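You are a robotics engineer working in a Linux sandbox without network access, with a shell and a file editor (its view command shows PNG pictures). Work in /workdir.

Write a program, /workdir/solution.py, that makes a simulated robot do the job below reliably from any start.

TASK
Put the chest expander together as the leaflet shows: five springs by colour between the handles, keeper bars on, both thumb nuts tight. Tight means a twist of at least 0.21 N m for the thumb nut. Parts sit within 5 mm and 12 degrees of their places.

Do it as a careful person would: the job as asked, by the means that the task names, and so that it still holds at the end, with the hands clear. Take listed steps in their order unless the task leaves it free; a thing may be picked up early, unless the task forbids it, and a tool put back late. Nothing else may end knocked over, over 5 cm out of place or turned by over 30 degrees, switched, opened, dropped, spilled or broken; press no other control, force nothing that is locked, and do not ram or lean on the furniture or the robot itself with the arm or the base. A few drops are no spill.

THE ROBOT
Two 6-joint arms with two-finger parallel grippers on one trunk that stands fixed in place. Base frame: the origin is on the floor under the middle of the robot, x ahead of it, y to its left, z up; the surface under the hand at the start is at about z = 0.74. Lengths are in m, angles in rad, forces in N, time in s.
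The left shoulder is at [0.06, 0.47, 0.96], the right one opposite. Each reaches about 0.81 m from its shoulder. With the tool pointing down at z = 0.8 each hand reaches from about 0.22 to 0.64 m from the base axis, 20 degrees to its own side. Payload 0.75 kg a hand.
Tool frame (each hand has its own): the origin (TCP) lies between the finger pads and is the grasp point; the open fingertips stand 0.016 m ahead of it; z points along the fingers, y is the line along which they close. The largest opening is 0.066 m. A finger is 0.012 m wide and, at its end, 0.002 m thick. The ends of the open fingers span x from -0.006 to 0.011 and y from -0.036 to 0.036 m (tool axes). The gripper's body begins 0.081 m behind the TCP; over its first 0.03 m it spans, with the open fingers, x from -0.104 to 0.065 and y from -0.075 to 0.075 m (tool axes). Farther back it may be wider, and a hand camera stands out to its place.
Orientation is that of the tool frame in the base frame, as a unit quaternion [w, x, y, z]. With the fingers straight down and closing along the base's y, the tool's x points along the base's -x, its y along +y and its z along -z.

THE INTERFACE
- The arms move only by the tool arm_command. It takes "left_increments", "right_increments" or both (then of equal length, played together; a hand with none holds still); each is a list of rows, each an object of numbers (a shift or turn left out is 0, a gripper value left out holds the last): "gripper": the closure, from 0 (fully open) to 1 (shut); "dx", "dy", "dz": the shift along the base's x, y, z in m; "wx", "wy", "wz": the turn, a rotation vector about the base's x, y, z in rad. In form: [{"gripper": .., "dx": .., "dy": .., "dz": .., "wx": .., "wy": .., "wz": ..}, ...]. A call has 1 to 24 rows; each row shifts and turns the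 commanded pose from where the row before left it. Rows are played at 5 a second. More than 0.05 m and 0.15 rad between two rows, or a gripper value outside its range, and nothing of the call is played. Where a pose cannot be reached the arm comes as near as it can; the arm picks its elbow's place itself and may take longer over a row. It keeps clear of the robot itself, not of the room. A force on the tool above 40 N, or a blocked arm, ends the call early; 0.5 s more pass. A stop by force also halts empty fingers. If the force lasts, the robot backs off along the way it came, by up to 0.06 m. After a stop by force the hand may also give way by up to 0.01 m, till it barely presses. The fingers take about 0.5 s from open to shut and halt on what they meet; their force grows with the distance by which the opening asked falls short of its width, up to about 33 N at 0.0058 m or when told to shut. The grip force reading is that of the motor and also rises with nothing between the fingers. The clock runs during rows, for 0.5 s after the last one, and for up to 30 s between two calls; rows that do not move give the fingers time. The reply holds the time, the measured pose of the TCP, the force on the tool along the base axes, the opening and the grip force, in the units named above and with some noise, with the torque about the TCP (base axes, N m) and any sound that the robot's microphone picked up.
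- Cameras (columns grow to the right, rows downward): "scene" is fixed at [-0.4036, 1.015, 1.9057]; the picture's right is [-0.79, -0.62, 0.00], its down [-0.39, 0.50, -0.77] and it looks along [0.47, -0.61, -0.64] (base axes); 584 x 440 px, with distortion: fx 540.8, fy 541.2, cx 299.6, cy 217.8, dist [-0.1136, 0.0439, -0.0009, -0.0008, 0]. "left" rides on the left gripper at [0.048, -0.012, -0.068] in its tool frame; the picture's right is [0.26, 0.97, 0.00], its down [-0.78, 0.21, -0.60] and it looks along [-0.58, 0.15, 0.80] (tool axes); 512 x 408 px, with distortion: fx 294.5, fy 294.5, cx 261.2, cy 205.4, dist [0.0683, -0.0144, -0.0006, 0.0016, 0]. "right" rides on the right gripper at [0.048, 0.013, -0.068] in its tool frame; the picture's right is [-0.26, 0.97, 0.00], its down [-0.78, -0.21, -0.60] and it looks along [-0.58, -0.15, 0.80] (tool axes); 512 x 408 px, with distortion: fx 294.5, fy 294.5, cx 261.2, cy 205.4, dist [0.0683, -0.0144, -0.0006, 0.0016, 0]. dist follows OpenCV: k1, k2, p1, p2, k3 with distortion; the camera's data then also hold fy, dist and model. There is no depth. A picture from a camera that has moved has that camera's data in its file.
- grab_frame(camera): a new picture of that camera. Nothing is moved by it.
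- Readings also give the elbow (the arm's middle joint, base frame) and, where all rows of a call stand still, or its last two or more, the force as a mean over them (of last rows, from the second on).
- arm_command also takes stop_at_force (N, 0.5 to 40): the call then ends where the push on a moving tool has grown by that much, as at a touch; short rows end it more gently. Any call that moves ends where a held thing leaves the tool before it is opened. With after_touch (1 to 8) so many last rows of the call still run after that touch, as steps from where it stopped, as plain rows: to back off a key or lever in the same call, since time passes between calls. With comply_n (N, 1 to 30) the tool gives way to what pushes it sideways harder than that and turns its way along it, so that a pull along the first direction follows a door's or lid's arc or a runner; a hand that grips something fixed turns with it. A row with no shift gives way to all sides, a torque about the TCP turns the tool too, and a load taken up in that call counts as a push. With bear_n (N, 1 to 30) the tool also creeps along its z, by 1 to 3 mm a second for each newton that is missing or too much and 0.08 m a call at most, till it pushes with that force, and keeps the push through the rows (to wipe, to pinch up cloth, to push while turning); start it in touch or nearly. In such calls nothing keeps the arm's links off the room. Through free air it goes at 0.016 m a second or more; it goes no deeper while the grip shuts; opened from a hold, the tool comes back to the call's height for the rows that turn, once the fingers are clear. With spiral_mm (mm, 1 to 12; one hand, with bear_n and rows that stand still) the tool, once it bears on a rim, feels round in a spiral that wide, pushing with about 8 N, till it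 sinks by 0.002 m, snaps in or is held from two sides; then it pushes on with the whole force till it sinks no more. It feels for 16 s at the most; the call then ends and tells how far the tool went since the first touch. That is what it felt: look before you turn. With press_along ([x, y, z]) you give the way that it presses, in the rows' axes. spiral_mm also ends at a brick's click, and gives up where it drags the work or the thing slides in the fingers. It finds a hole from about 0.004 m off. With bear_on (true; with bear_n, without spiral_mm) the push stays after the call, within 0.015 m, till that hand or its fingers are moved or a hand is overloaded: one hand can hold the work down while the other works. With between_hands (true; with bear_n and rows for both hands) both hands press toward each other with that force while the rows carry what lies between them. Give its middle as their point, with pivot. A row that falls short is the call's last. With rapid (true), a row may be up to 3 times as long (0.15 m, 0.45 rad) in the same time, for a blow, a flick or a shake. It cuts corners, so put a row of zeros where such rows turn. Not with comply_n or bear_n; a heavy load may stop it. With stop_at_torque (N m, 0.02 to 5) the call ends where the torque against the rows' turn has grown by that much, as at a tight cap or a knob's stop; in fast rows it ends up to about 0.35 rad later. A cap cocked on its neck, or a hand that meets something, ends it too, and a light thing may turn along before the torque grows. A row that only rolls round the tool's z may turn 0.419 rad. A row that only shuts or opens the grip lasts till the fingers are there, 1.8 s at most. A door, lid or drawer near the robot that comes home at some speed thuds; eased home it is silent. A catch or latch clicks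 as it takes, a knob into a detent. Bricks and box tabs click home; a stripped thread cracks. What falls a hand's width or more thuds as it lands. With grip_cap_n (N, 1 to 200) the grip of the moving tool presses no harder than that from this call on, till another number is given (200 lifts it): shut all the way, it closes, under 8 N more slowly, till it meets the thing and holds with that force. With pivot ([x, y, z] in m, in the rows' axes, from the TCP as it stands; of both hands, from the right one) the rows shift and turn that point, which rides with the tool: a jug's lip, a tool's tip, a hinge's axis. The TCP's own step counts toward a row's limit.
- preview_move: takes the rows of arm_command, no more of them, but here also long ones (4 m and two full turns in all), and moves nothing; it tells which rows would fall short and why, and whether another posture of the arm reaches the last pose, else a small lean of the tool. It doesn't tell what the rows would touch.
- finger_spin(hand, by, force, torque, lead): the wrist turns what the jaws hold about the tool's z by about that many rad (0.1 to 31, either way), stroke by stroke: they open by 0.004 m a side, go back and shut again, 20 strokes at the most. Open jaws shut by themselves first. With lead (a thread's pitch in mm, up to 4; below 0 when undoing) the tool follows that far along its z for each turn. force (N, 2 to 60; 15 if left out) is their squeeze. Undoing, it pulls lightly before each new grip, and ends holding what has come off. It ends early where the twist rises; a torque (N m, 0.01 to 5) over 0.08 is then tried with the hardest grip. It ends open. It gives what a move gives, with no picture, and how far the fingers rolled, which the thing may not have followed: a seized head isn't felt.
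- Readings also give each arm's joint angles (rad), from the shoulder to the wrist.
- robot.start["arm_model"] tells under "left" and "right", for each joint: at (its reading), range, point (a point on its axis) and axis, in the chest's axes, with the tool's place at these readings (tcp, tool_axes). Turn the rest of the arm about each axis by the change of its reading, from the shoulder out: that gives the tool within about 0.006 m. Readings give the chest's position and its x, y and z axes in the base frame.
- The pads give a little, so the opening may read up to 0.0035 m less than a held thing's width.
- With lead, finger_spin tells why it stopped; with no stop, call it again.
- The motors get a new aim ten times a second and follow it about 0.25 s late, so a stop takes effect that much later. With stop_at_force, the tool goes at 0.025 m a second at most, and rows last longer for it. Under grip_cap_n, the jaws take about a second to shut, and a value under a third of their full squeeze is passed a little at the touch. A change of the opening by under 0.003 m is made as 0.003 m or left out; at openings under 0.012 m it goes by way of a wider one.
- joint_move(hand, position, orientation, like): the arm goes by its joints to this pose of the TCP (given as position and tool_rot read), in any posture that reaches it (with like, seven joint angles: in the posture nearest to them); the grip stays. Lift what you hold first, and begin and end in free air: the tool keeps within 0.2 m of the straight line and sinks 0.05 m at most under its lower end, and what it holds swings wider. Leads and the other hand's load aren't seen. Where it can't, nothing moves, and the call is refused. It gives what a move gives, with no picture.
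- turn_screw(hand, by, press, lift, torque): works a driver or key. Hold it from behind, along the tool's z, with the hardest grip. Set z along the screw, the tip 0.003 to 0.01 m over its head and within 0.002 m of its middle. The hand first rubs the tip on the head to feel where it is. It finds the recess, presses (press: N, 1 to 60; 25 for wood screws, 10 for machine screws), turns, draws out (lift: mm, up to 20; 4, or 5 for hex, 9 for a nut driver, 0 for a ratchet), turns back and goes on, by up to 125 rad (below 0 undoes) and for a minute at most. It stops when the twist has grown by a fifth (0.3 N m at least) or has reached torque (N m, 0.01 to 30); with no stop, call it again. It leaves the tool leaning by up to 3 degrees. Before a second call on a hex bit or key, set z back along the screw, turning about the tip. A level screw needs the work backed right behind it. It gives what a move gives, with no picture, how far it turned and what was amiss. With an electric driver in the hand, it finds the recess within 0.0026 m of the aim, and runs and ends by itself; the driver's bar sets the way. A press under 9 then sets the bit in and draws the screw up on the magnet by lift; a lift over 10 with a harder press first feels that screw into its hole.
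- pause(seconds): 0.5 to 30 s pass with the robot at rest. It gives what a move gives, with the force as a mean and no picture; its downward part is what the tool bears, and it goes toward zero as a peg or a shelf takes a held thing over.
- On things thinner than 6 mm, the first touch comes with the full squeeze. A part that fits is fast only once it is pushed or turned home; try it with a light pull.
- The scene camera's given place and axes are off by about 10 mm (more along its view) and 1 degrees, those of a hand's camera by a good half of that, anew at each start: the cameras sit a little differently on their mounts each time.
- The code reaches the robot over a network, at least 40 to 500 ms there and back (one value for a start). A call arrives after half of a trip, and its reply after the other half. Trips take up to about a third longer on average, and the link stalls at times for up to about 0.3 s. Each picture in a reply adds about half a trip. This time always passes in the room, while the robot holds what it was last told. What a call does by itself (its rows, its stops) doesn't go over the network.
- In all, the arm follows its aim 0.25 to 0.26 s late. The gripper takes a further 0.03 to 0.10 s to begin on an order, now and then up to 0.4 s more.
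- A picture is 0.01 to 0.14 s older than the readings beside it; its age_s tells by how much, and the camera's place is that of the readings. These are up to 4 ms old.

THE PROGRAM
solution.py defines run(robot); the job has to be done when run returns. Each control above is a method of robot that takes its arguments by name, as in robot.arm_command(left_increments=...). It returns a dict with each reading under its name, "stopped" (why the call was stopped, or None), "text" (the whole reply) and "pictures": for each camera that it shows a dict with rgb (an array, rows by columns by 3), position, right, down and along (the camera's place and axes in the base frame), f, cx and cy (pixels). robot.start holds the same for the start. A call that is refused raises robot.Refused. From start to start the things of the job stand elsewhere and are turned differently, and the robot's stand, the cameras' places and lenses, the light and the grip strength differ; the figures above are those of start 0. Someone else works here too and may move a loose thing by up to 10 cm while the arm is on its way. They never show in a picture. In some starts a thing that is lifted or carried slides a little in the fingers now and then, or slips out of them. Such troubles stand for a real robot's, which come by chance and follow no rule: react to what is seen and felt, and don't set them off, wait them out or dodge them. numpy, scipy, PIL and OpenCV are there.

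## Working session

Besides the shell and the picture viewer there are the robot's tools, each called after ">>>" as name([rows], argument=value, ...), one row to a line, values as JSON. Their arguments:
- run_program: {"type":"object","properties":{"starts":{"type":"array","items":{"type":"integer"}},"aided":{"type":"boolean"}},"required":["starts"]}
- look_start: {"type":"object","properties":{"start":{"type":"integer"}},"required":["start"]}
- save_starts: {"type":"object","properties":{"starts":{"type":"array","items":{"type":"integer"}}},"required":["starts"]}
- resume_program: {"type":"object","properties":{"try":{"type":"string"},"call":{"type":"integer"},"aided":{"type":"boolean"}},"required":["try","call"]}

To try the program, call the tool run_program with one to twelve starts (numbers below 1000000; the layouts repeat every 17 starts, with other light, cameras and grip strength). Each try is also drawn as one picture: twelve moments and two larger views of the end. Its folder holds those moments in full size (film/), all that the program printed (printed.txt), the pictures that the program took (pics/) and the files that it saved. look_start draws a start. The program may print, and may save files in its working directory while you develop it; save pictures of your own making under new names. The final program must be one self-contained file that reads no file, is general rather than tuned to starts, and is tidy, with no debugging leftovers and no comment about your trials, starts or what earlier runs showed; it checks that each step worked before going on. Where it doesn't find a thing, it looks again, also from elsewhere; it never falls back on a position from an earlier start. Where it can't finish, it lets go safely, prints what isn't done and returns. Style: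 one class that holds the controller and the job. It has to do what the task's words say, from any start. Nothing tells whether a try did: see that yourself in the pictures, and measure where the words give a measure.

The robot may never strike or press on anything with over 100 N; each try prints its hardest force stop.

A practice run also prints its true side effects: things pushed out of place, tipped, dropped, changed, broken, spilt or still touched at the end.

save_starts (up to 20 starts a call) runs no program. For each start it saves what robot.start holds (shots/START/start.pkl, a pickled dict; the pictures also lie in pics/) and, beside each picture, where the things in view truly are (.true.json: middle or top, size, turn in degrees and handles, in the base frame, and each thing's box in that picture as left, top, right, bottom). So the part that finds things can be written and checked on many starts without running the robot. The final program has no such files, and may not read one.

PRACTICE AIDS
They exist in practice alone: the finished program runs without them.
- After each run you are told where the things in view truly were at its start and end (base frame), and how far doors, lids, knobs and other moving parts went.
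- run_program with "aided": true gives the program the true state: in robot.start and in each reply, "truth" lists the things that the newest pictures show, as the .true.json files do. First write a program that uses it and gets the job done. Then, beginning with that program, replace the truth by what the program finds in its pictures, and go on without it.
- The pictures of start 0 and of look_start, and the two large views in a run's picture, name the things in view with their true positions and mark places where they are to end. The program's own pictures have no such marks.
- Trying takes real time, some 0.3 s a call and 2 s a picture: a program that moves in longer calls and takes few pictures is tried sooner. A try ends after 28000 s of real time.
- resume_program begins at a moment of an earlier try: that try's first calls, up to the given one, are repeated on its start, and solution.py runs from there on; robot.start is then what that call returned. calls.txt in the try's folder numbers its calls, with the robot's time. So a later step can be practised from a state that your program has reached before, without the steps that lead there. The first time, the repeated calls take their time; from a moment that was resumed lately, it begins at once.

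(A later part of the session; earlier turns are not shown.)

```bash
cd /workdir; ls runs/045_start335 | head -30; python3 mont.py runs/045_start335/L0046.jpg runs/045_start335/L0049.jpg runs/045_start335/L0052.jpg runs/045_start335/L0055.jpg runs/045_start335/L0059.jpg runs/045_start335/L0089.jpg -c 3 -s 1.0; cat src/b_filter.py
```

```text
L0007.pkl
L0010.pkl
L0013.pkl
L0016.jpg
L0016.pkl
L0019.jpg
L0019.pkl
L0022.jpg
L0022.pkl
L0025.jpg
L0025.pkl
L0028.jpg
L0028.pkl
L0031.jpg
L0031.pkl
L0034.pkl
L0037.pkl
L0040.pkl
L0043.jpg
L0043.pkl
L0046.jpg
L0046.pkl
L0049.jpg
L0049.pkl
L0052.jpg
L0052.pkl
L0055.jpg
L0055.pkl
L0059.jpg
L0059.pkl
    def __init__(self, robot):
        self.robot, self.reply = robot, robot.start
        self.random = np.random.default_rng(0)
        self.doubt, self.site, self.undone = np.zeros((0, 0)), None, [("the whole expander", None, None)]
        self.tries, self.failures = Counter(), 0    # of each step, and in a row
        self.leeway, self.bent = 0.003, -0.002      # the skew that passes, and the one to hold while tightening
        self.arms = self.left, self.right = self.new_arm("left", 1), self.new_arm("right", -1)
        handle, quarter = handle_shape(), np.pi / 2
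        self.bars = keeper, on_side = keeper_shape(False), keeper_shape(True)
        handle.holds = holds([((0, y, 3), yaw, 23.2, 0, False) for y in (14, -14) for yaw in (quarter, -quarter)]
                             + [((-85, 0, 9), yaw, 25.6, 0.15, True) for yaw in (quarter, -quarter)], (0, 0.15, -0.15))
        keeper.holds = holds([((0, 0, 3), yaw, 20, 0, False) for yaw in (quarter, -quarter)],
                             (0, 0.15, -0.15, 0.28, -0.28, 0.36, -0.36))
        on_side.holds = holds([((0, 0, 10), yaw, 9, 0, False) for yaw in (quarter, -quarter)], (0, 0.15, -0.15))
        self.attitudes = [nut_shape(angle) for angle in (0, 0.7, quarter, np.pi)]
        for nut in self.attitudes:
            height = max(nut.middle - 6.5, 2.5)
            nut.holds = holds([((1.5 * np.cos(yaw), 1.5 * np.sin(yaw), height), yaw, 27.2, 0, False)
                               for yaw in np.arange(0, 6, np.pi if nut.period else np.pi / 6)])
            nut.slanted, = holds([((-2, 0, max(nut.middle - 6, 1.8)), np.pi, 27.2, 0, False)], tilts=[-0.6])
        self.barred = handle_shape(barred=True)
        self.barred.holds = [hold for hold in handle.holds if hold.round]
        self.handles = [self.new_part("handle", handle, 0.004, 0.012) for _ in range(2)]
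        self.springs = [self.new_part(colour + " spring", spring_shape(colour), 0.019, 0.0)
                        for colour in ("yellow", "blue", "red", "blue", "yellow")]
        for spring in self.springs:
            spring.model.holds = holds([((end * x, 0, -3.5), (1 - end) * quarter, 12.9, cost, True)
                                        for x, cost in ((90, 0), (50, 0.4)) for end in (1, -1)],
                                       (0, 0.12, -0.12, 0.24, -0.24, 0.38, -0.38), (0, 0.17, 0.32, 0.45, -0.17))
        self.boards = [self.new_part(tint + " board", board_shape(tint, rails), 0.0, BOARD)
                       for tint, rails in (("pale", ()), ("dark", (-120, 120)))]
        self.keepers = [self.new_part("keeper bar", keeper, 0.007, 0.009) for _ in range(2)]
        self.nuts = [self.new_part("thumb nut", self.attitudes[0], 0.007, 0.013) for _ in range(2)]
        self.parts = self.boards + self.handles + [self.springs[k] for k in (2, 1, 3, 0, 4)] + self.keepers + self.nuts

    # ------------------------------------------------------------------------------ the filter

    def new_state(self, sigmas):
        first = len(self.doubt)
        self.doubt = np.pad(self.doubt, (0, len(sigmas)))
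        self.doubt[first:, first:] = spread(*sigmas)
        return slice(first, first + len(sigmas))

    def new_arm(self, name, side):
        start = self.robot.start
        model, picture = start["arm_model"][name], start["pictures"][name]
        chest = frame(start["chest position"], np.transpose(start["chest axes"]))
        axes = np.array(model["axis"])[JOINTS] @ chest[:3, :3].T
        arm = SimpleNamespace(
            name=name, side=side, zero=np.array(model["at"])[JOINTS], limits=np.array(model["range"])[JOINTS],
            points=carry(chest, np.array(model["point"])[JOINTS]), axes=axes / np.linalg.norm(axes, axis=1)[:, None],
            home=chest @ step(twist(frame(model["tcp"], np.transpose(model["tool_axes"])))),
            joints=np.array(start[name + "_joint angles"])[JOINTS], width=start[name + "_grip_width"],
            offsets=np.zeros(6), play=np.zeros(6), shift=np.zeros(3), band=self.BAND, bias=self.SAG,
            gains=None, calibrated=False, part=None, shut=False, adrift=True, down=False, tight=False, drag=None,
            at_offsets=self.new_state(self.OFFSETS), at_play=self.new_state(self.PLAY),
            at_shift=self.new_state(self.SHIFT), at_mount=self.new_state([0.005] * 3 + [0.008] * 3))
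        arm.aim = arm.joints + self.SAG
        camera = frame(picture["position"], np.transpose([picture[axis] for axis in ("right", "down", "along")]))
        arm.mount = inverse(chain(arm, arm.joints)[0]) @ step(twist(camera))
        arm.lens = np.array([[picture["f"], 0, picture["cx"]], [0, picture["f"], picture["cy"]], [0, 0, 1]])
        true_lens = arm.lens + np.diag([0, picture["fy"] - picture["f"], 0])
        arm.grid = cv2.initUndistortRectifyMap(true_lens, np.array(picture["dist"], float), None, arm.lens,
                                               picture["rgb"].shape[1::-1], cv2.CV_32FC1)
        return arm

    def new_part(self, name, model, height, rim):
        """height: its usual place over the table; rim: that of its outline over its own origin."""
        return SimpleNamespace(at=self.new_state([0.0] * 6), name=name, kind=name.split()[-1], model=model,
                               height=height, rim=rim, home=None, pose=None, holder=None, missing=False)

    @staticmethod
    def tool(arm):
        """Where the tool truly is."""
        return frame(arm.shift) @ chain(arm, arm.joints + arm.offsets + arm.play)[0]

    def tool_rates(self, arm):
        rates = np.zeros((6, len(self.doubt)))
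        twists = adjoint(frame(arm.shift)) @ chain(arm, arm.joints + arm.offsets + arm.play)[1]
        rates[:, arm.at_offsets], rates[:, arm.at_play], rates[:3, arm.at_shift] = twists, twists, np.eye(3)
        return rates

    def camera(self, arm):
        return self.tool(arm) @ arm.mount

    def place(self, part):
        """Where a part is in the room; part.pose is in the tool's frame while a hand holds it."""
        return self.tool(part.holder) @ part.pose if part.holder else part.pose

    def place_rates(self, part):
        rates = self.tool_rates(part.holder) if part.holder else np.zeros((6, len(self.doubt)))
        if part.at:
            rates[:, part.at] = adjoint(self.place(part))
        return rates

    def in_camera(self, arm, part):
        """The part's pose in an arm's camera, and how that changes with the state."""
        camera, place, rates = self.camera(arm), self.place(part), self.tool_rates(arm)
        rates[:, arm.at_mount] = adjoint(camera)
        return inverse(camera) @ place, adjoint(inverse(place)) @ (self.place_rates(part) - rates)

    def correct(self, change):
        for arm in self.arms:
            arm.offsets, arm.play = arm.offsets + change[arm.at_offsets], arm.play + change[arm.at_play]
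            arm.shift, arm.mount = arm.shift + change[arm.at_shift], arm.mount @ step(change[arm.at_mount])
        for part in self.parts:
            if part.pose is not None:
                part.pose = part.pose @ step(change[part.at] * (1, 1, 1, 1, 1, part.model.period > 0))

    def fuse(self, expect, measured, info, pull=0.0):
        """Updates the filter with a measured pose; expect() gives the filter's own idea of it, with rates."""
        total = np.zeros(len(self.doubt))
        for _ in range(3):
            expected, rates = expect()
            gain = self.doubt @ rates.T @ np.linalg.inv(np.eye(6) + info @ rates @ self.doubt @ rates.T)
            change = gain @ (info @ (twist(inverse(expected) @ measured) + rates @ total) + pull)
            self.correct(change - total)
            total = change
        self.doubt = self.doubt - gain @ info @ rates @ self.doubt
        self.doubt = (self.doubt + self.doubt.T) / 2

    def absorb(self, reply):
        """Takes in the readings of a reply. A joint that has moved has a new slack."""
        self.reply = reply
        for arm in self.arms:
            joints = np.array(reply[arm.name + "_joint angles"])[JOINTS]
            travel = np.abs(joints - arm.joints)
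            arm.joints, arm.width = joints, reply[arm.name + "_grip_width"]
            kept = np.exp(-travel / 0.03)
            arm.play = arm.play * kept
            self.doubt[arm.at_play] *= kept[:, None]
            self.doubt[:, arm.at_play] *= kept
            self.doubt[arm.at_play, arm.at_play] += np.diag((1 - kept ** 2) * self.PLAY ** 2)
            self.doubt[arm.at_offsets, arm.at_offsets] += np.eye(6) * 0.001 ** 2 * max(*travel[:5], 0.1 * travel[5])
        return reply

    @staticmethod
    def shaken(part, shift, rise):
        """The doubt of a part whose rim may have gone so far sideways and so far up or down."""
        radius = (part.model.high - part.model.low).max() / 2
        roll = min(shift * 50, 0.4) if part.kind == "spring" else rise / radius
        return spread(shift, shift, rise, roll, rise / radius, min(shift / radius, 0.4))

    @staticmethod
    def slid(part, amount):
        """The doubt of a held part that may have slid along the pads or turned between them."""
        lever = adjoint(inverse(part.pose) @ frame(TIP))
        most = [1, 0.0005, 1, 1 if part.holder.hold.round else 0.008, 1, 0.015]
        return lever @ spread(*np.minimum(amount * np.array([0.001, 0.0004, 0.001, 0.03, 0.03, 0.012]), most)) @ lever.T

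    def shake(self, parts, shift, rise=0.0):
        for part in parts:
            self.doubt[part.at, part.at] += self.shaken(part, shift, rise)

    def forget(self, part, pose, doubt=0.0):
        """Gives a part a new pose that owes nothing to what was known of it."""
        self.doubt[part.at], self.doubt[:, part.at] = 0, 0
        self.doubt[part.at, part.at], part.pose, part.holder = doubt, pose, None

    def unlearn(self, arm, parts):
        """Drops all that is known of an arm's errors and of these parts."""
        for part in parts:
            self.forget(part, None)
        arm.offsets, arm.shift = np.zeros(6), np.zeros(3)
        for at, sigmas in ((arm.at_offsets, self.OFFSETS), (arm.at_shift, self.SHIFT)):
            self.doubt[at], self.doubt[:, at] = 0, 0
            self.doubt[at, at] = spread(*sigmas)

    def hand_over(self, part, holder):
        """From now on the part moves with the holder's tool, or with nothing."""
        place, rates = self.place(part), self.place_rates(part)
        part.holder, part.pose = holder, inverse(self.tool(holder)) @ place if holder else place
        change = np.eye(len(self.doubt))
        change[part.at] = adjoint(inverse(place)) @ (rates - (self.tool_rates(holder) if holder else 0))
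        self.doubt = change @ self.doubt @ change.T

    # ---------------------------------------------------------------------------------- seeing

    def picture(self, arm):
        """A picture of a hand's camera, taken at rest and undistorted."""
        self.call("pause", seconds=0.5)
        image = self.robot.grab_frame(camera=arm.name)["pictures"][arm.name]["rgb"].astype(np.float32)
        return cv2.remap(image, *arm.grid, cv2.INTER_CUBIC, None, cv2.BORDER_REPLICATE)

    @staticmethod
    def develop(arm, image):
        (xs, ys), (rows, columns) = arm.grid, image.shape[:2]
        valid = (xs > 3) & (xs < columns - 4) & (ys > 2) & (ys < rows - 3)
        valid[[0, -1]], valid[:, [0, -1]] = False, False
        view = prepare(image * arm.gains, valid, arm.gains)
        view.arm, view.lens, view.fits, view.things = arm, arm.lens, {}, []
        return view

    def find_fingers(self, arm, images):
        """Learns how the camera sits on the hand. The dark fingers stand out in the brightest of several pictures."""
        arm.gains = white_balance(np.vstack(images))
        view = self.develop(arm, np.max(images, axis=0))
        fingers = SimpleNamespace(kind="fingers", model=finger_shape(arm.width), pose=np.eye(4), holder=arm, at=None)
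        view.things = [(fingers.model, inverse(arm.mount))]
        fits = filter(None, [self.fit(view, fingers, 0.0) for _ in range(3)])
        fit = max(fits, key=lambda fit: fit.likeness, default=None)
        self.report("fingers", arm, len(images), fit and round(fit.support, 2))
        if fit and fit.support > 1.04 - 0.035 * len(images):
            self.fuse(lambda: self.in_camera(arm, fingers), fit.pose, fit.info, fit.pull)
            arm.calibrated = True

    def masked(self, arm, image):
        """A developed picture without the camera's own fingers."""
        view, (rows, columns) = self.develop(arm, image), image.shape[:2]
        xs, ys = np.meshgrid(np.arange(1.5, columns, 4), np.arange(1.5, rows, 4))
        rays = np.c_[xs.ravel(), ys.ravel(), np.ones(xs.size)] @ np.linalg.inv(arm.lens).T
        hand = hand_shape(arm.width)
        hand.planes.pop()
        covered = hidden(hand, arm.mount[:3, 3], carry(arm.mount, rays), 8e-4).reshape(xs.shape)
        view.valid &= cv2.resize(covered.astype(np.float32), (columns, rows)) < 0.3
        return view

    def stage(self, view):
        """Lists everything that may hide a part, posed in the camera's frame."""
        other = self.other(view.arm)
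        things = [(part.model, self.place(part)) for part in self.parts if part.pose is not None]
        back = inverse(self.camera(view.arm))
        view.things = [(model, back @ pose) for model, pose in things + [(hand_shape(other.width), self.tool(other))]]

    def other(self, arm):
        return self.right if arm is self.left else self.left

    @staticmethod
    def in_sight(view, points, things):
        """Which points of the camera's frame are in the picture and not behind one of the things."""
        clear = (points[:, 2] > 0.02) & view.valid[pixels(view, points)]
        for model, pose in things:
            middle, radius = carry(pose, (model.low + model.high) / 2), np.linalg.norm(model.high - model.low) / 2
            nearest = points * np.clip(points @ middle / np.square(points).sum(1), 0, 1)[:, None]
            near = np.flatnonzero(clear & (np.linalg.norm(nearest - middle, axis=1) < radius + 0.005))
            if len(near):
                back = inverse(pose)
                clear[near] = ~hidden(model, back[:3, 3], carry(back, points[near]))
        return clear

    def fit(self, view, part, extra, narrow=None):
        """Looks for a part about where it is expected, with some extra doubt. None if too little of it is in sight."""
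        model = part.model
        expected, rates = self.in_camera(view.arm, part)
        doubt = rates @ self.doubt @ rates.T + extra
        if narrow is not None:
            doubt = np.linalg.solve(np.eye(6) + doubt @ narrow, doubt)
        others = [(m, p) for m, p in view.things if m is not model or np.abs(p - expected).max() > 1e-6]

        def visible(pose):
            chosen = outline(model, inverse(pose)[:3, 3])
            clear = self.in_sight(view, carry(pose, np.vstack([model.points[chosen], model.spots + (0, 0, 5e-4)])),
                                  others + [(model, pose)])
            chosen, spots = chosen[clear[:len(chosen)]], np.flatnonzero(clear[len(chosen):])
            return (chosen, spots) if image_edges(view, model, pose, chosen)[3].sum() > 50 else None

        samples = visible(expected)
        pose = samples and search(view, model, expected, doubt, *samples, self.random)
        for _ in range(2):
            samples = samples and visible(pose)
            if not samples:
                return None
            fit = refine(view, model, pose, expected, doubt, samples[0])
            pose = fit.pose
        spots = samples[1]
        cues = view.cues[(SENSES + model.tints[spots], *pixels(view, carry(pose, model.spots[spots])))]
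        fit.tint = (cues.sum() + 1) / (len(cues) + 1)
        fit.share = len(samples[0]) / len(outline(model, inverse(pose)[:3, 3]))
        return fit

    def unrest(self, part):
        """Four doubts for a part: it has stayed put, or has moved a little, somewhat or much."""
        if part.holder:
            return [self.slid(part, amount) for amount in (0, 0.5, 1.5, 5)]
        return [self.shaken(part, shift, 0 if part.kind in ("handle", "board") else rise)
                for shift, rise in ((0, 0), (0.0015, 0.0003), (0.004, 0.003), (0.015, 0.004))]

    def track(self, view, part, wanted):
        """Follows a known part into a picture. A wanted one is sought further off, too."""
        levels, best = self.unrest(part), None
        self.stage(view)
        for level in range(4 if wanted else 2):
            fit = self.fit(view, part, levels[level])
            if fit and fit.share > 0.6 and fit.support < 0.45:
                part.missing = True
            if fit and (fit.tint > 0.35 or not level) and not self.taken(view, part, fit) and (
                    not best or fit.support > best.support + 0.05):
                best = fit
            if best and best.support > (0.85 if wanted and not level else 0.78):
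                break
            if level and not part.holder and (not fit or fit.share < 0.2):
                break
        if not best or best.support < (0.72 if not wanted else 0.58 if part.model.angle else 0.63):
            return
        expected, rates = self.in_camera(view.arm, part)
        lead = best.info @ twist(inverse(expected) @ best.pose) + best.pull

        def weigh(level):
            """The evidence for a level of unrest, and by how many deviations the fit would then move the state."""
            doubt = rates @ self.doubt @ rates.T + levels[level]
            blend = np.eye(6) + best.info @ doubt
            pull = np.linalg.solve(blend, lead)
            evidence = (lead @ doubt @ pull - np.linalg.slogdet(blend)[1]) / 2 - 3 * level
            return evidence, level, np.sqrt(pull @ doubt @ pull)

        _, best.level, best.surprise = max(map(weigh, range(len(levels))))
        if best.surprise < 6 and (best.level < 2 or wanted and best.support > 0.72):
            self.doubt[part.at, part.at] += levels[best.level]
            self.accept(view, part, best)
        else:
            self.report("rejected", part, wanted, best.level, round(best.surprise, 1), round(best.support, 2), round(best.share, 2))

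    def realign(self, view, keeper):
        """A keeper bar looks much the same one hole further on: moves it there if that explains more of a picture."""
        seen, merits = keeper.pose, {}
        for shift in (0, PITCH, -PITCH):
            keeper.pose = seen @ flat(0, shift, 0)
            self.stage(view)
            fit = self.fit(view, keeper, 0.0)
            merits[shift] = fit.merit + 25 * (not shift) if fit else 0
        keeper.pose = seen @ flat(0, max(merits, key=merits.get), 0)
        self.report("realigned", keeper, {k: round(v) for k, v in merits.items()})

    def accept(self, view, part, fit):
        self.fuse(lambda: self.in_camera(view.arm, part), fit.pose, fit.info, fit.pull)
        view.fits[id(part)], part.missing = fit, False

    def detect(self, view, part):
        """Seeks a part of unknown place all over the table in a picture."""
        corner, pitch = np.array([0.15, view.arm.side * 0.28 - 0.5]), 0.0015
        height = TABLE + part.height
        image, valid = from_above(view, self.camera(view.arm), height + part.rim, corner, (440, 668), pitch)
        above = prepare(image, valid, view.arm.gains)
        places = corner + 2 * pitch * np.stack(np.meshgrid(np.arange(220), np.arange(334)), axis=2)
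        usable = above.valid[::2, ::2] & (np.minimum(*[self.distance(arm, places) for arm in self.arms]) < 0.75)
        patterns = {"nut": self.attitudes[:1], "bar": self.bars[:1 if self.site is None else 2]}
        guesses, least = [], 0.7
        if part in self.nuts and self.site is not None:     # it may have tumbled, and it mirrors what it lies next to
            least = 0.5
            for spot in self.spots("yellow"):
                usable &= np.linalg.norm(places - spot[:2], axis=2) > 0.01
        for pattern in patterns.get(part.kind, [part.model]):
            scores, headings = match(blurred_cues(above, 2.5)[:, ::2, ::2], pattern, 2 * pitch)
            peaks = np.nonzero((scores == cv2.dilate(scores, np.ones((9, 9)))) & usable & (scores > least))
            for cell in sorted(zip(*peaks), key=lambda cell: -scores[cell])[:6]:
                pose = flat(*places[cell], height, headings[cell])
                guesses += [(*guess, scores[cell]) for guess in self.ways_up(part, pattern, pose)]
        if self.stud_awaits(part):
            guesses.append((self.attitudes[0], raised(self.seat(part), 0.003), 3))
        self.identify(view, part, guesses)

    def spots(self, tint):
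        """Where the parts that lie at known places have this tint."""
        return [spot for part in self.parts if part.pose is not None and not part.holder
                for spot in carry(part.pose, part.model.spots[part.model.tints == TINTS.index(tint)])]

    def stud_awaits(self, part):
        """Whether this is a nut whose keeper bar is on."""
        return part in self.nuts and self.keepers[self.nuts.index(part)] not in self.parts

    def is_over_stud(self, part, pose):
        return self.stud_awaits(part) and np.linalg.norm((pose - self.seat(part))[:2, 3]) < 0.012

    def ways_up(self, part, pattern, pose):
        """The models and poses that a part at this place may have: once the work has begun, a nut may have tumbled."""
        if part not in self.nuts or self.site is None:
            return [(pattern, pose)]
        return [(model, pose @ flat(0, 0, 0, yaw)) for model in self.attitudes
                for yaw in np.arange(0, max(model.period, 0.1), np.pi / (8 if model.angle > 1 else 4))]

    def identify(self, view, part, guesses):
        """Gives a part the best of some guesses (model, pose, head start), or no place if none fits the picture."""
        leeway = {"board": (0.0003, 0.001, 0.001), "spring": (0.005, 0.4, 0.025)}
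        if self.site is not None:                                                   # it may lie on or across something
            leeway.update(bar=(0.007, 0.05, 0.02), spring=(0.007, 0.4, 0.05), handle=(0.007, 0.05, 0.05),
                          nut=(0.01, 0.025, 0.025))
        height, roll, pitch = leeway.get(part.kind, (0.004, 0.025, 0.025))
        found, model, doubt = [], part.model, spread(0.2, 0.2, height, roll, pitch, 1.0)
        demands = {"bar": (0.82, 0.75, 0.45),                                       # a plain bar is easily mistaken
                   "nut": (0.68 if self.site is None else 0.6, 0.5, 0.35)}
        support, share, tint = demands.get(part.kind, (0.68, 0.5, 0.45))
        view.fits.pop(id(part), None)
        for part.model, pose, lead in guesses:
            self.forget(part, pose, doubt)
            self.stage(view)
            sight = carry(inverse(pose), self.camera(view.arm)[:3, 3])
            narrow = spread(0, 0, 0, 0, 0, 1 / 0.06)
            narrow[:3, :3] = (np.eye(3) - np.outer(sight, sight) / (sight @ sight)) / 0.004 ** 2
            fit = self.fit(view, part, 0.0, narrow)
            self.note(view, part, fit, lead)
            if not (fit and fit.support > support and fit.tint > tint and fit.share > share):
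                continue
            over_stud = self.is_over_stud(part, self.camera(view.arm) @ fit.pose)
            if not self.taken(view, part, fit) and not (over_stud and part.model.angle):
                found.append((fit.likeness + lead + 0.03 * (part.model is model), part.model, pose, fit))
        _, part.model, pose, fit = max(found, key=lambda option: option[0], default=(0, model, None, None))
        self.forget(part, pose, doubt)
        if fit:
            self.accept(view, part, fit)

    def taken(self, view, part, fit):
        """Whether another part of the same kind already lies where this one seems to be."""
        spot = carry(self.camera(view.arm), fit.pose[:3, 3])
        return not part.holder and any(
            np.linalg.norm(other.pose[:3, 3] - spot) < 0.012 for other in self.parts
            if other is not part and other.pose is not None and not other.holder and other.kind == part.kind)

    def study(self, view, wanted=()):
        """Follows the known parts that a picture shows well, then seeks the wanted ones of unknown place."""
        eye = self.camera(view.arm)[:3, 3]
        unknown = [part for part in wanted if part.pose is None]
        for part in self.parts:
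            if part.pose is not None:
                distance = np.linalg.norm(self.place(part)[:3, 3] - eye)
                if part in wanted or (eye[2] > TABLE + 0.25 if part in self.boards else distance < 0.33):
                    self.track(view, part, part in wanted)
        for part in wanted:
            fit = view.fits.get(id(part))
            if part in unknown:
                self.detect(view, part)
            elif part in self.keepers and fit and not part.holder:
                self.realign(view, part)
            elif part in self.nuts and fit and self.seems_tumbled(part, fit):
                guesses = self.ways_up(part, part.model, self.level(part.pose))
                self.identify(view, part, [(*guess, 0) for guess in guesses])
        return all(id(part) in view.fits for part in wanted[:1])

    def seems_tumbled(self, nut, fit):
        """Whether a near and slanting view shows a loose nut that is not clearly upright."""
        sight = inverse(fit.pose)[:3, 3]
        if self.site is None or nut.holder or not sight[2] / 0.98 < np.linalg.norm(sight) < 0.25:
            return False
        return (fit.likeness < 0.75 or nut.model.angle > 0) and not self.is_over_stud(nut, nut.pose)

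    def note(self, *args):
        pass
```

View /workdir/tmp/m.png

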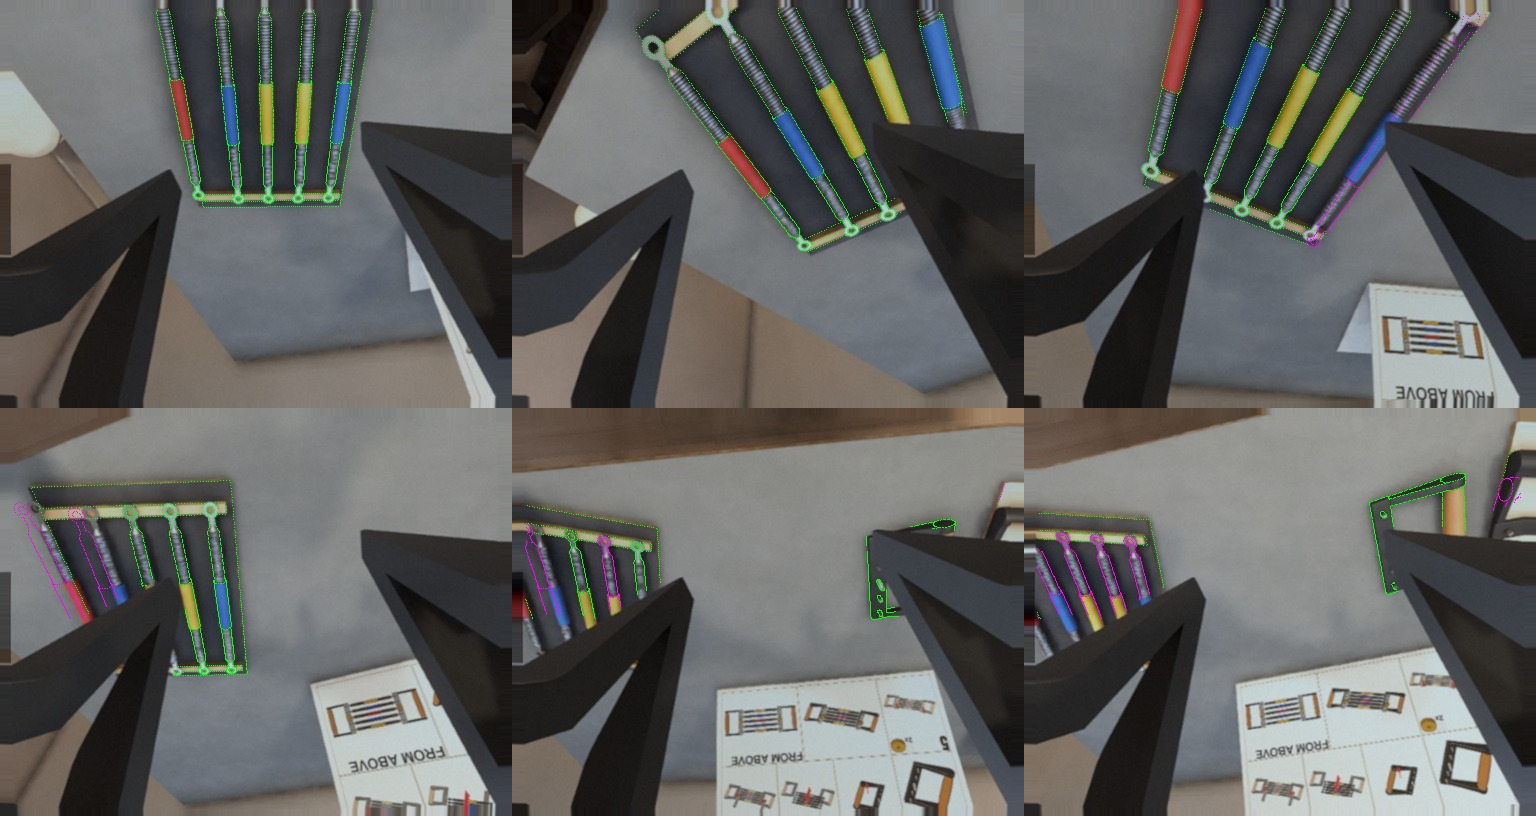

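```bash
cd /workdir; cat t84.py; echo ------; cat t85.py; echo ------; cat src/z_dev.py; cat x4.py 2>/dev/null || cat src/x4.py
```

```text
# survey benchmark: variants on stored survey pictures
import sys, glob, os, pickle, io, re
import numpy as np
from dev import *
import dev
dev.print=lambda *a:None
def joints_of(b):
    u=pickle.Unpickler(io.BytesIO(b)); u.persistent_load=lambda k:None; d=u.load(); return [a.joints for a in d['arms']]
def looks(run,side):
    L=[]
    for l in open(run+'/log.txt'):
        if l.startswith('site') or l.startswith('Next'): break
        if l.startswith('   L') and l.split()[1]==side and ('*pa' in l or '*da' in l): L.append((int(l.split()[0][1:]),l))
    first=[n for n,l in L if l.count('*')==1]; rest=[n for n,l in L if l.count('*')>2][:5]
    return [n for n in first if n<rest[0]][-1:]+rest
def unlearn(s,arm,parts):
    for p in parts: s.forget(p,None)
    arm.offsets,arm.shift=np.zeros(6),np.zeros(3)
    for at,sig in((arm.at_offsets,.04),(arm.at_shift,.004)):
        s.doubt[at],s.doubt[:,at]=0,0; s.doubt[at,at]=np.eye(at.stop-at.start)*sig**2
class Q(Dev):
    study=Expander.study
def one(run,side,variant,seed):
    ns=looks(run,side); s,v=load(run,ns[0],Q); s.random=np.random.default_rng(seed); arm=v.arm
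    k=s.arms.index(arm) if False else (0 if side=='l' else 1); board=s.boards[k]; parts=(s.handles+s.keepers+s.nuts,s.springs)[k]
    S=[]
    if variant==0: s.study(v,[board])
    for n in ns[1:]:
        d=pickle.load(open(f'{run}/L{n:04d}.pkl','rb')); r={}
        for a,q in zip(s.arms,joints_of(d['state'])):
            full=np.zeros(7); full[JOINTS]=q; r[a.name+'_joint angles']=full; r[a.name+'_grip_width']=a.width
        s.absorb(r); v=s.masked(arm,undistort(arm,d['picture']))
        s.study(v,[board]+parts if variant<2 else parts[:2]+[board]+parts[2:])
        S+=[f.surprise**2 for f in v.fits.values() if hasattr(f,'surprise')]
    zs=[p.pose[2,3] for p in parts if p.pose is not None and p.kind!='handle']
    return round(np.mean(S),1),len(S),round(arm.shift[2]*1e3,1),np.degrees(arm.offsets).round(1).tolist(),round(np.mean(zs)*1e3,1),sum(p.pose is None for p in parts+[board])
if __name__=='__main__':
    side=sys.argv[1]; variants=eval(sys.argv[2]); seeds=eval(sys.argv[3])
    for run in sys.argv[4:]:
        for seed in seeds:
            for var in variants:
                try: r=one(run,side,var,seed)
                except Exception as e: r=repr(e)
                builtins.print(run[5:],seed,var,*r if not isinstance(r,str) else [r],flush=True)
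------
import sys,re,numpy as np,collections
D=collections.defaultdict(list)
for f in sys.argv[1:]:
    for l in open(f):
        m=re.match(r'(\S+) (\d+) (\d+) (\S+) (\d+) (\S+) (\[.*\]) (\S+) (\d+)',l)
        if not m: print('??',l.strip()[:150]); continue
        D[int(m[3])].append((m[1],float(m[4]),float(m[6]),float(m[8]),int(m[9]),m[7]))
for v,R in D.items():
    a=np.array([r[1:5] for r in R]); print('variant',v,len(R),'S med/max',np.median(a[:,0]),a[:,0].max(),'shift sd',a[:,1].std().round(1),'z med/sd',np.median(a[:,2]),a[:,2].std().round(2),'missing',a[:,3].sum())
    for r in R:
        if r[1]>(2.5 if np.median(a[:,0])<1.6 else 3.5) or abs(r[2])>7 or abs(r[3]-np.median(a[:,2]))>2 or r[4]>1: print('    ',r)
------


import pickle, time, traceback, builtins
_log=open('log.txt','w') if __name__!='dev' else None
def print(*a):
    builtins.print(*a,file=_log,flush=True)
T0=time.time()
np.set_printoptions(suppress=True, linewidth=220)
def overlay(job,view,scale=1):
    im=cv2.resize(np.clip(view.image,0,255).astype(np.uint8),None,fx=scale,fy=scale,interpolation=cv2.INTER_CUBIC)
    job.stage(view)
    for p in job.parts:
        if p.pose is None: continue
        T=inverse(job.camera(view.arm))@job.place(p); ch=outline(p.model,inverse(T)[:3,3]); P=carry(T,p.model.points[ch]); P=P[job.in_sight(view,P,view.things)]
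        for u in project(view,P): im[min(int((u[1]+.5)*scale),im.shape[0]-1),min(int((u[0]+.5)*scale),im.shape[1]-1)]=(0,255,0) if id(p) in view.fits else (255,0,255)
    return im
def mm(x): return (np.asarray(x)*1e3).round(1)
def six(T): t=twist(T); return np.r_[t[:3]*1e3,np.degrees(t[3:])].round(1)
OLD_GAINS={}
def undistort(arm,picture): return cv2.remap(picture["rgb"].astype(np.float32), *arm.grid, cv2.INTER_CUBIC, None, cv2.BORDER_REPLICATE)
class Dev(Expander):
    calls=0; looks=0; moves=None; keep=True
    def __init__(s,robot):
        super().__init__(robot); s._models=[p.model for p in s.parts]+[s.barred]+s.attitudes[1:]+[s.bars[1]]
    def state(s):
        d={k:v for k,v in s.__dict__.items() if k not in('robot','view','moves','reply','_models','keep','undone','start0','limit','attitudes','bars')}
        import io
        f=io.BytesIO(); p=pickle.Pickler(f); big={id(q):('model',i) for i,q in enumerate(s._models)}; big.update({id(a.grid):('grid',i) for i,a in enumerate(s.arms)})
        p.persistent_id=lambda o: big.get(id(o)); p.dump(d); return f.getvalue()
    def restore(s,b):
        import io
        u=pickle.Unpickler(io.BytesIO(b)); u.persistent_load=lambda k: s._models[k[1]] if k[0]=='model' else s.arms[k[1]].grid
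        s.__dict__.update(u.load())
        for a in s.arms:
            if not hasattr(a,'gains'): a.gains=OLD_GAINS.get(a.name)
    def call(s,control,**a):
        s.calls+=1; r=super().call(control,**a)
        if s.moves is None: s.moves=[]
        s.moves.append(dict(call=s.calls,control=control,stopped=r['stopped'],**{a.name:dict(q=a.joints,aim=a.aim,bias=a.bias,F=r[a.name+'_contact_force'],M=r[a.name+'_moment'],part=bool(a.part)) for a in s.arms}))
        if r['stopped']: print('  STOP',s.calls,r['stopped'][:200])
        if 'sound' in r['text'].lower() or 'heard' in r['text'].lower(): print('  SOUND',s.calls,[l for l in r['text'].split('\n') if 'sound' in l.lower() or 'heard' in l.lower()])
        return r
    def drive(s,arm,target,*a,**k):
        q0=arm.joints; ok=super().drive(arm,target,*a,**k)
        if s.moves is None: s.moves=[]
        s.moves.append(dict(h=arm.name,q0=q0,q=arm.joints,aim=arm.aim,target=target,a=a,bias=arm.bias,band=arm.band,k=k,F=s.reply[arm.name+'_contact_force']))
        return ok
    def picture(s,arm):
        s.call("pause", seconds=0.5); picture=s.robot.grab_frame(camera=arm.name)["pictures"][arm.name]
        s.calls+=1; s.looks+=1
        if s.keep: pickle.dump(dict(state=s.state(),arm=arm.name,picture=picture),open(f'L{s.calls:04d}.pkl','wb'))
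        return undistort(arm,picture)
    def study(s,v,wanted=()):
        ok=super().study(v,wanted)
        print(f'   L{s.calls}',v.arm.name[0],'ok' if ok else 'FAIL',' '.join(f"{'*' if p in wanted else ''}{p.name[:2]}"+(f"{v.fits[id(p)].support*100:.0f}/{getattr(v.fits[id(p)],'level','n')}/{getattr(v.fits[id(p)],'surprise',0):.0f}" if id(p) in v.fits else '--') for p in s.parts if id(p) in v.fits or p in wanted))
        cv2.imwrite(f'L{s.calls:04d}.jpg',overlay(s,v)[...,::-1],[1,92]); return ok
    def report(s,what,part,*a): print(s.calls,what,part.name,*a)
    limit=9000
    def attempt(s,action):
        def wrapped():
            try: action()
            except RuntimeError: raise
            except Exception: print('BUG',traceback.format_exc()); raise
        return super().attempt(wrapped)
    def next_step(s):
        if time.time()-T0>s.limit: raise KeyboardInterrupt('dev limit')
        s.mark(str(s.calls)); finish(s); print('STEP',s.lap()); super().next_step()
    def plan(s):
        super().plan(); print('site',six(s.site)); cv2.imwrite('map.png',draw_map(s)[...,::-1])
    def tq(s,arm): return round(-float(chain(arm,arm.joints)[0][:3,2]@s.reply[arm.name+'_moment']),3)
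    def lap(s): return f"t {s.reply['clock']:.0f} wall {time.time()-T0:.0f}"
    def mark(s,name):
        pickle.dump(dict(state=s.state(),start={k:v for k,v in s.start0.items() if k!='truth'}),open(f'M_{name}.pkl','wb')); print('MARK',name,s.calls,'t',s.reply['clock'])
def begin(robot,resume=None,cls=None):
    cls=cls or Dev
    if resume:
        old_gains(resume.rsplit('/',1)[0]); d=pickle.load(open(resume,'rb')); job=cls(SimpleNamespace(start=d['start'])); job.restore(d['state']); job.robot=robot; job.start0=d['start']
        job.call('pause',seconds=0.5)
    else:
        job=cls(robot); job.start0=robot.start; pickle.dump(robot.start,open('start.pkl','wb'))
    return job
def finish(job): pickle.dump(job.moves,open('moves.pkl','wb'))

def draw_map(s,extra=()):
    im=np.zeros(s.table.shape+(3,),np.uint8); im[s.table]=(120,120,120); im[s.footprint(s.boards)]=(200,180,130); im[s.footprint([p for p in s.parts if p not in s.boards and not p.holder])]=(255,60,60)
    for e in extra: im[e]=(60,200,255)
    for a in s.arms: cv2.circle(im,tuple(np.rint((a.points[1][:2]-MAP_CORNER)/MAP_PITCH).astype(int)),int(0.595/MAP_PITCH),(0,255,0),1)
    return im.transpose(1,0,2)[::-1,::-1]
def old_gains(run):
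    import glob
    OLD_GAINS.clear()
    for f in sorted(glob.glob(run+'/L*.pkl'))[:14]:
        d=pickle.load(open(f,'rb'))
        if d['arm'] not in OLD_GAINS: OLD_GAINS[d['arm']]=white_balance(d['picture']['rgb'].astype(np.float32))
def load(run,n,cls=None):
    old_gains(run)
    d=pickle.load(open(f'{run}/L{n:04d}.pkl','rb')); s=(cls or Dev)(SimpleNamespace(start=pickle.load(open(run+'/start.pkl','rb')))); s.restore(d['state']); s.keep=False
    arm=s.left if d['arm']=='left' else s.right
    im=undistort(arm,d['picture'])
    if arm.gains is None: arm.gains=white_balance(im)
    return s,s.masked(arm,im)
def run(robot):
    s=begin(robot); s.keep=True
    try: s.work()
    except BaseException: traceback.print_exc()
    s.mark('end'); finish(s); builtins.print('UNDONE',[u[0] for u in s.undone],s.lap())
```

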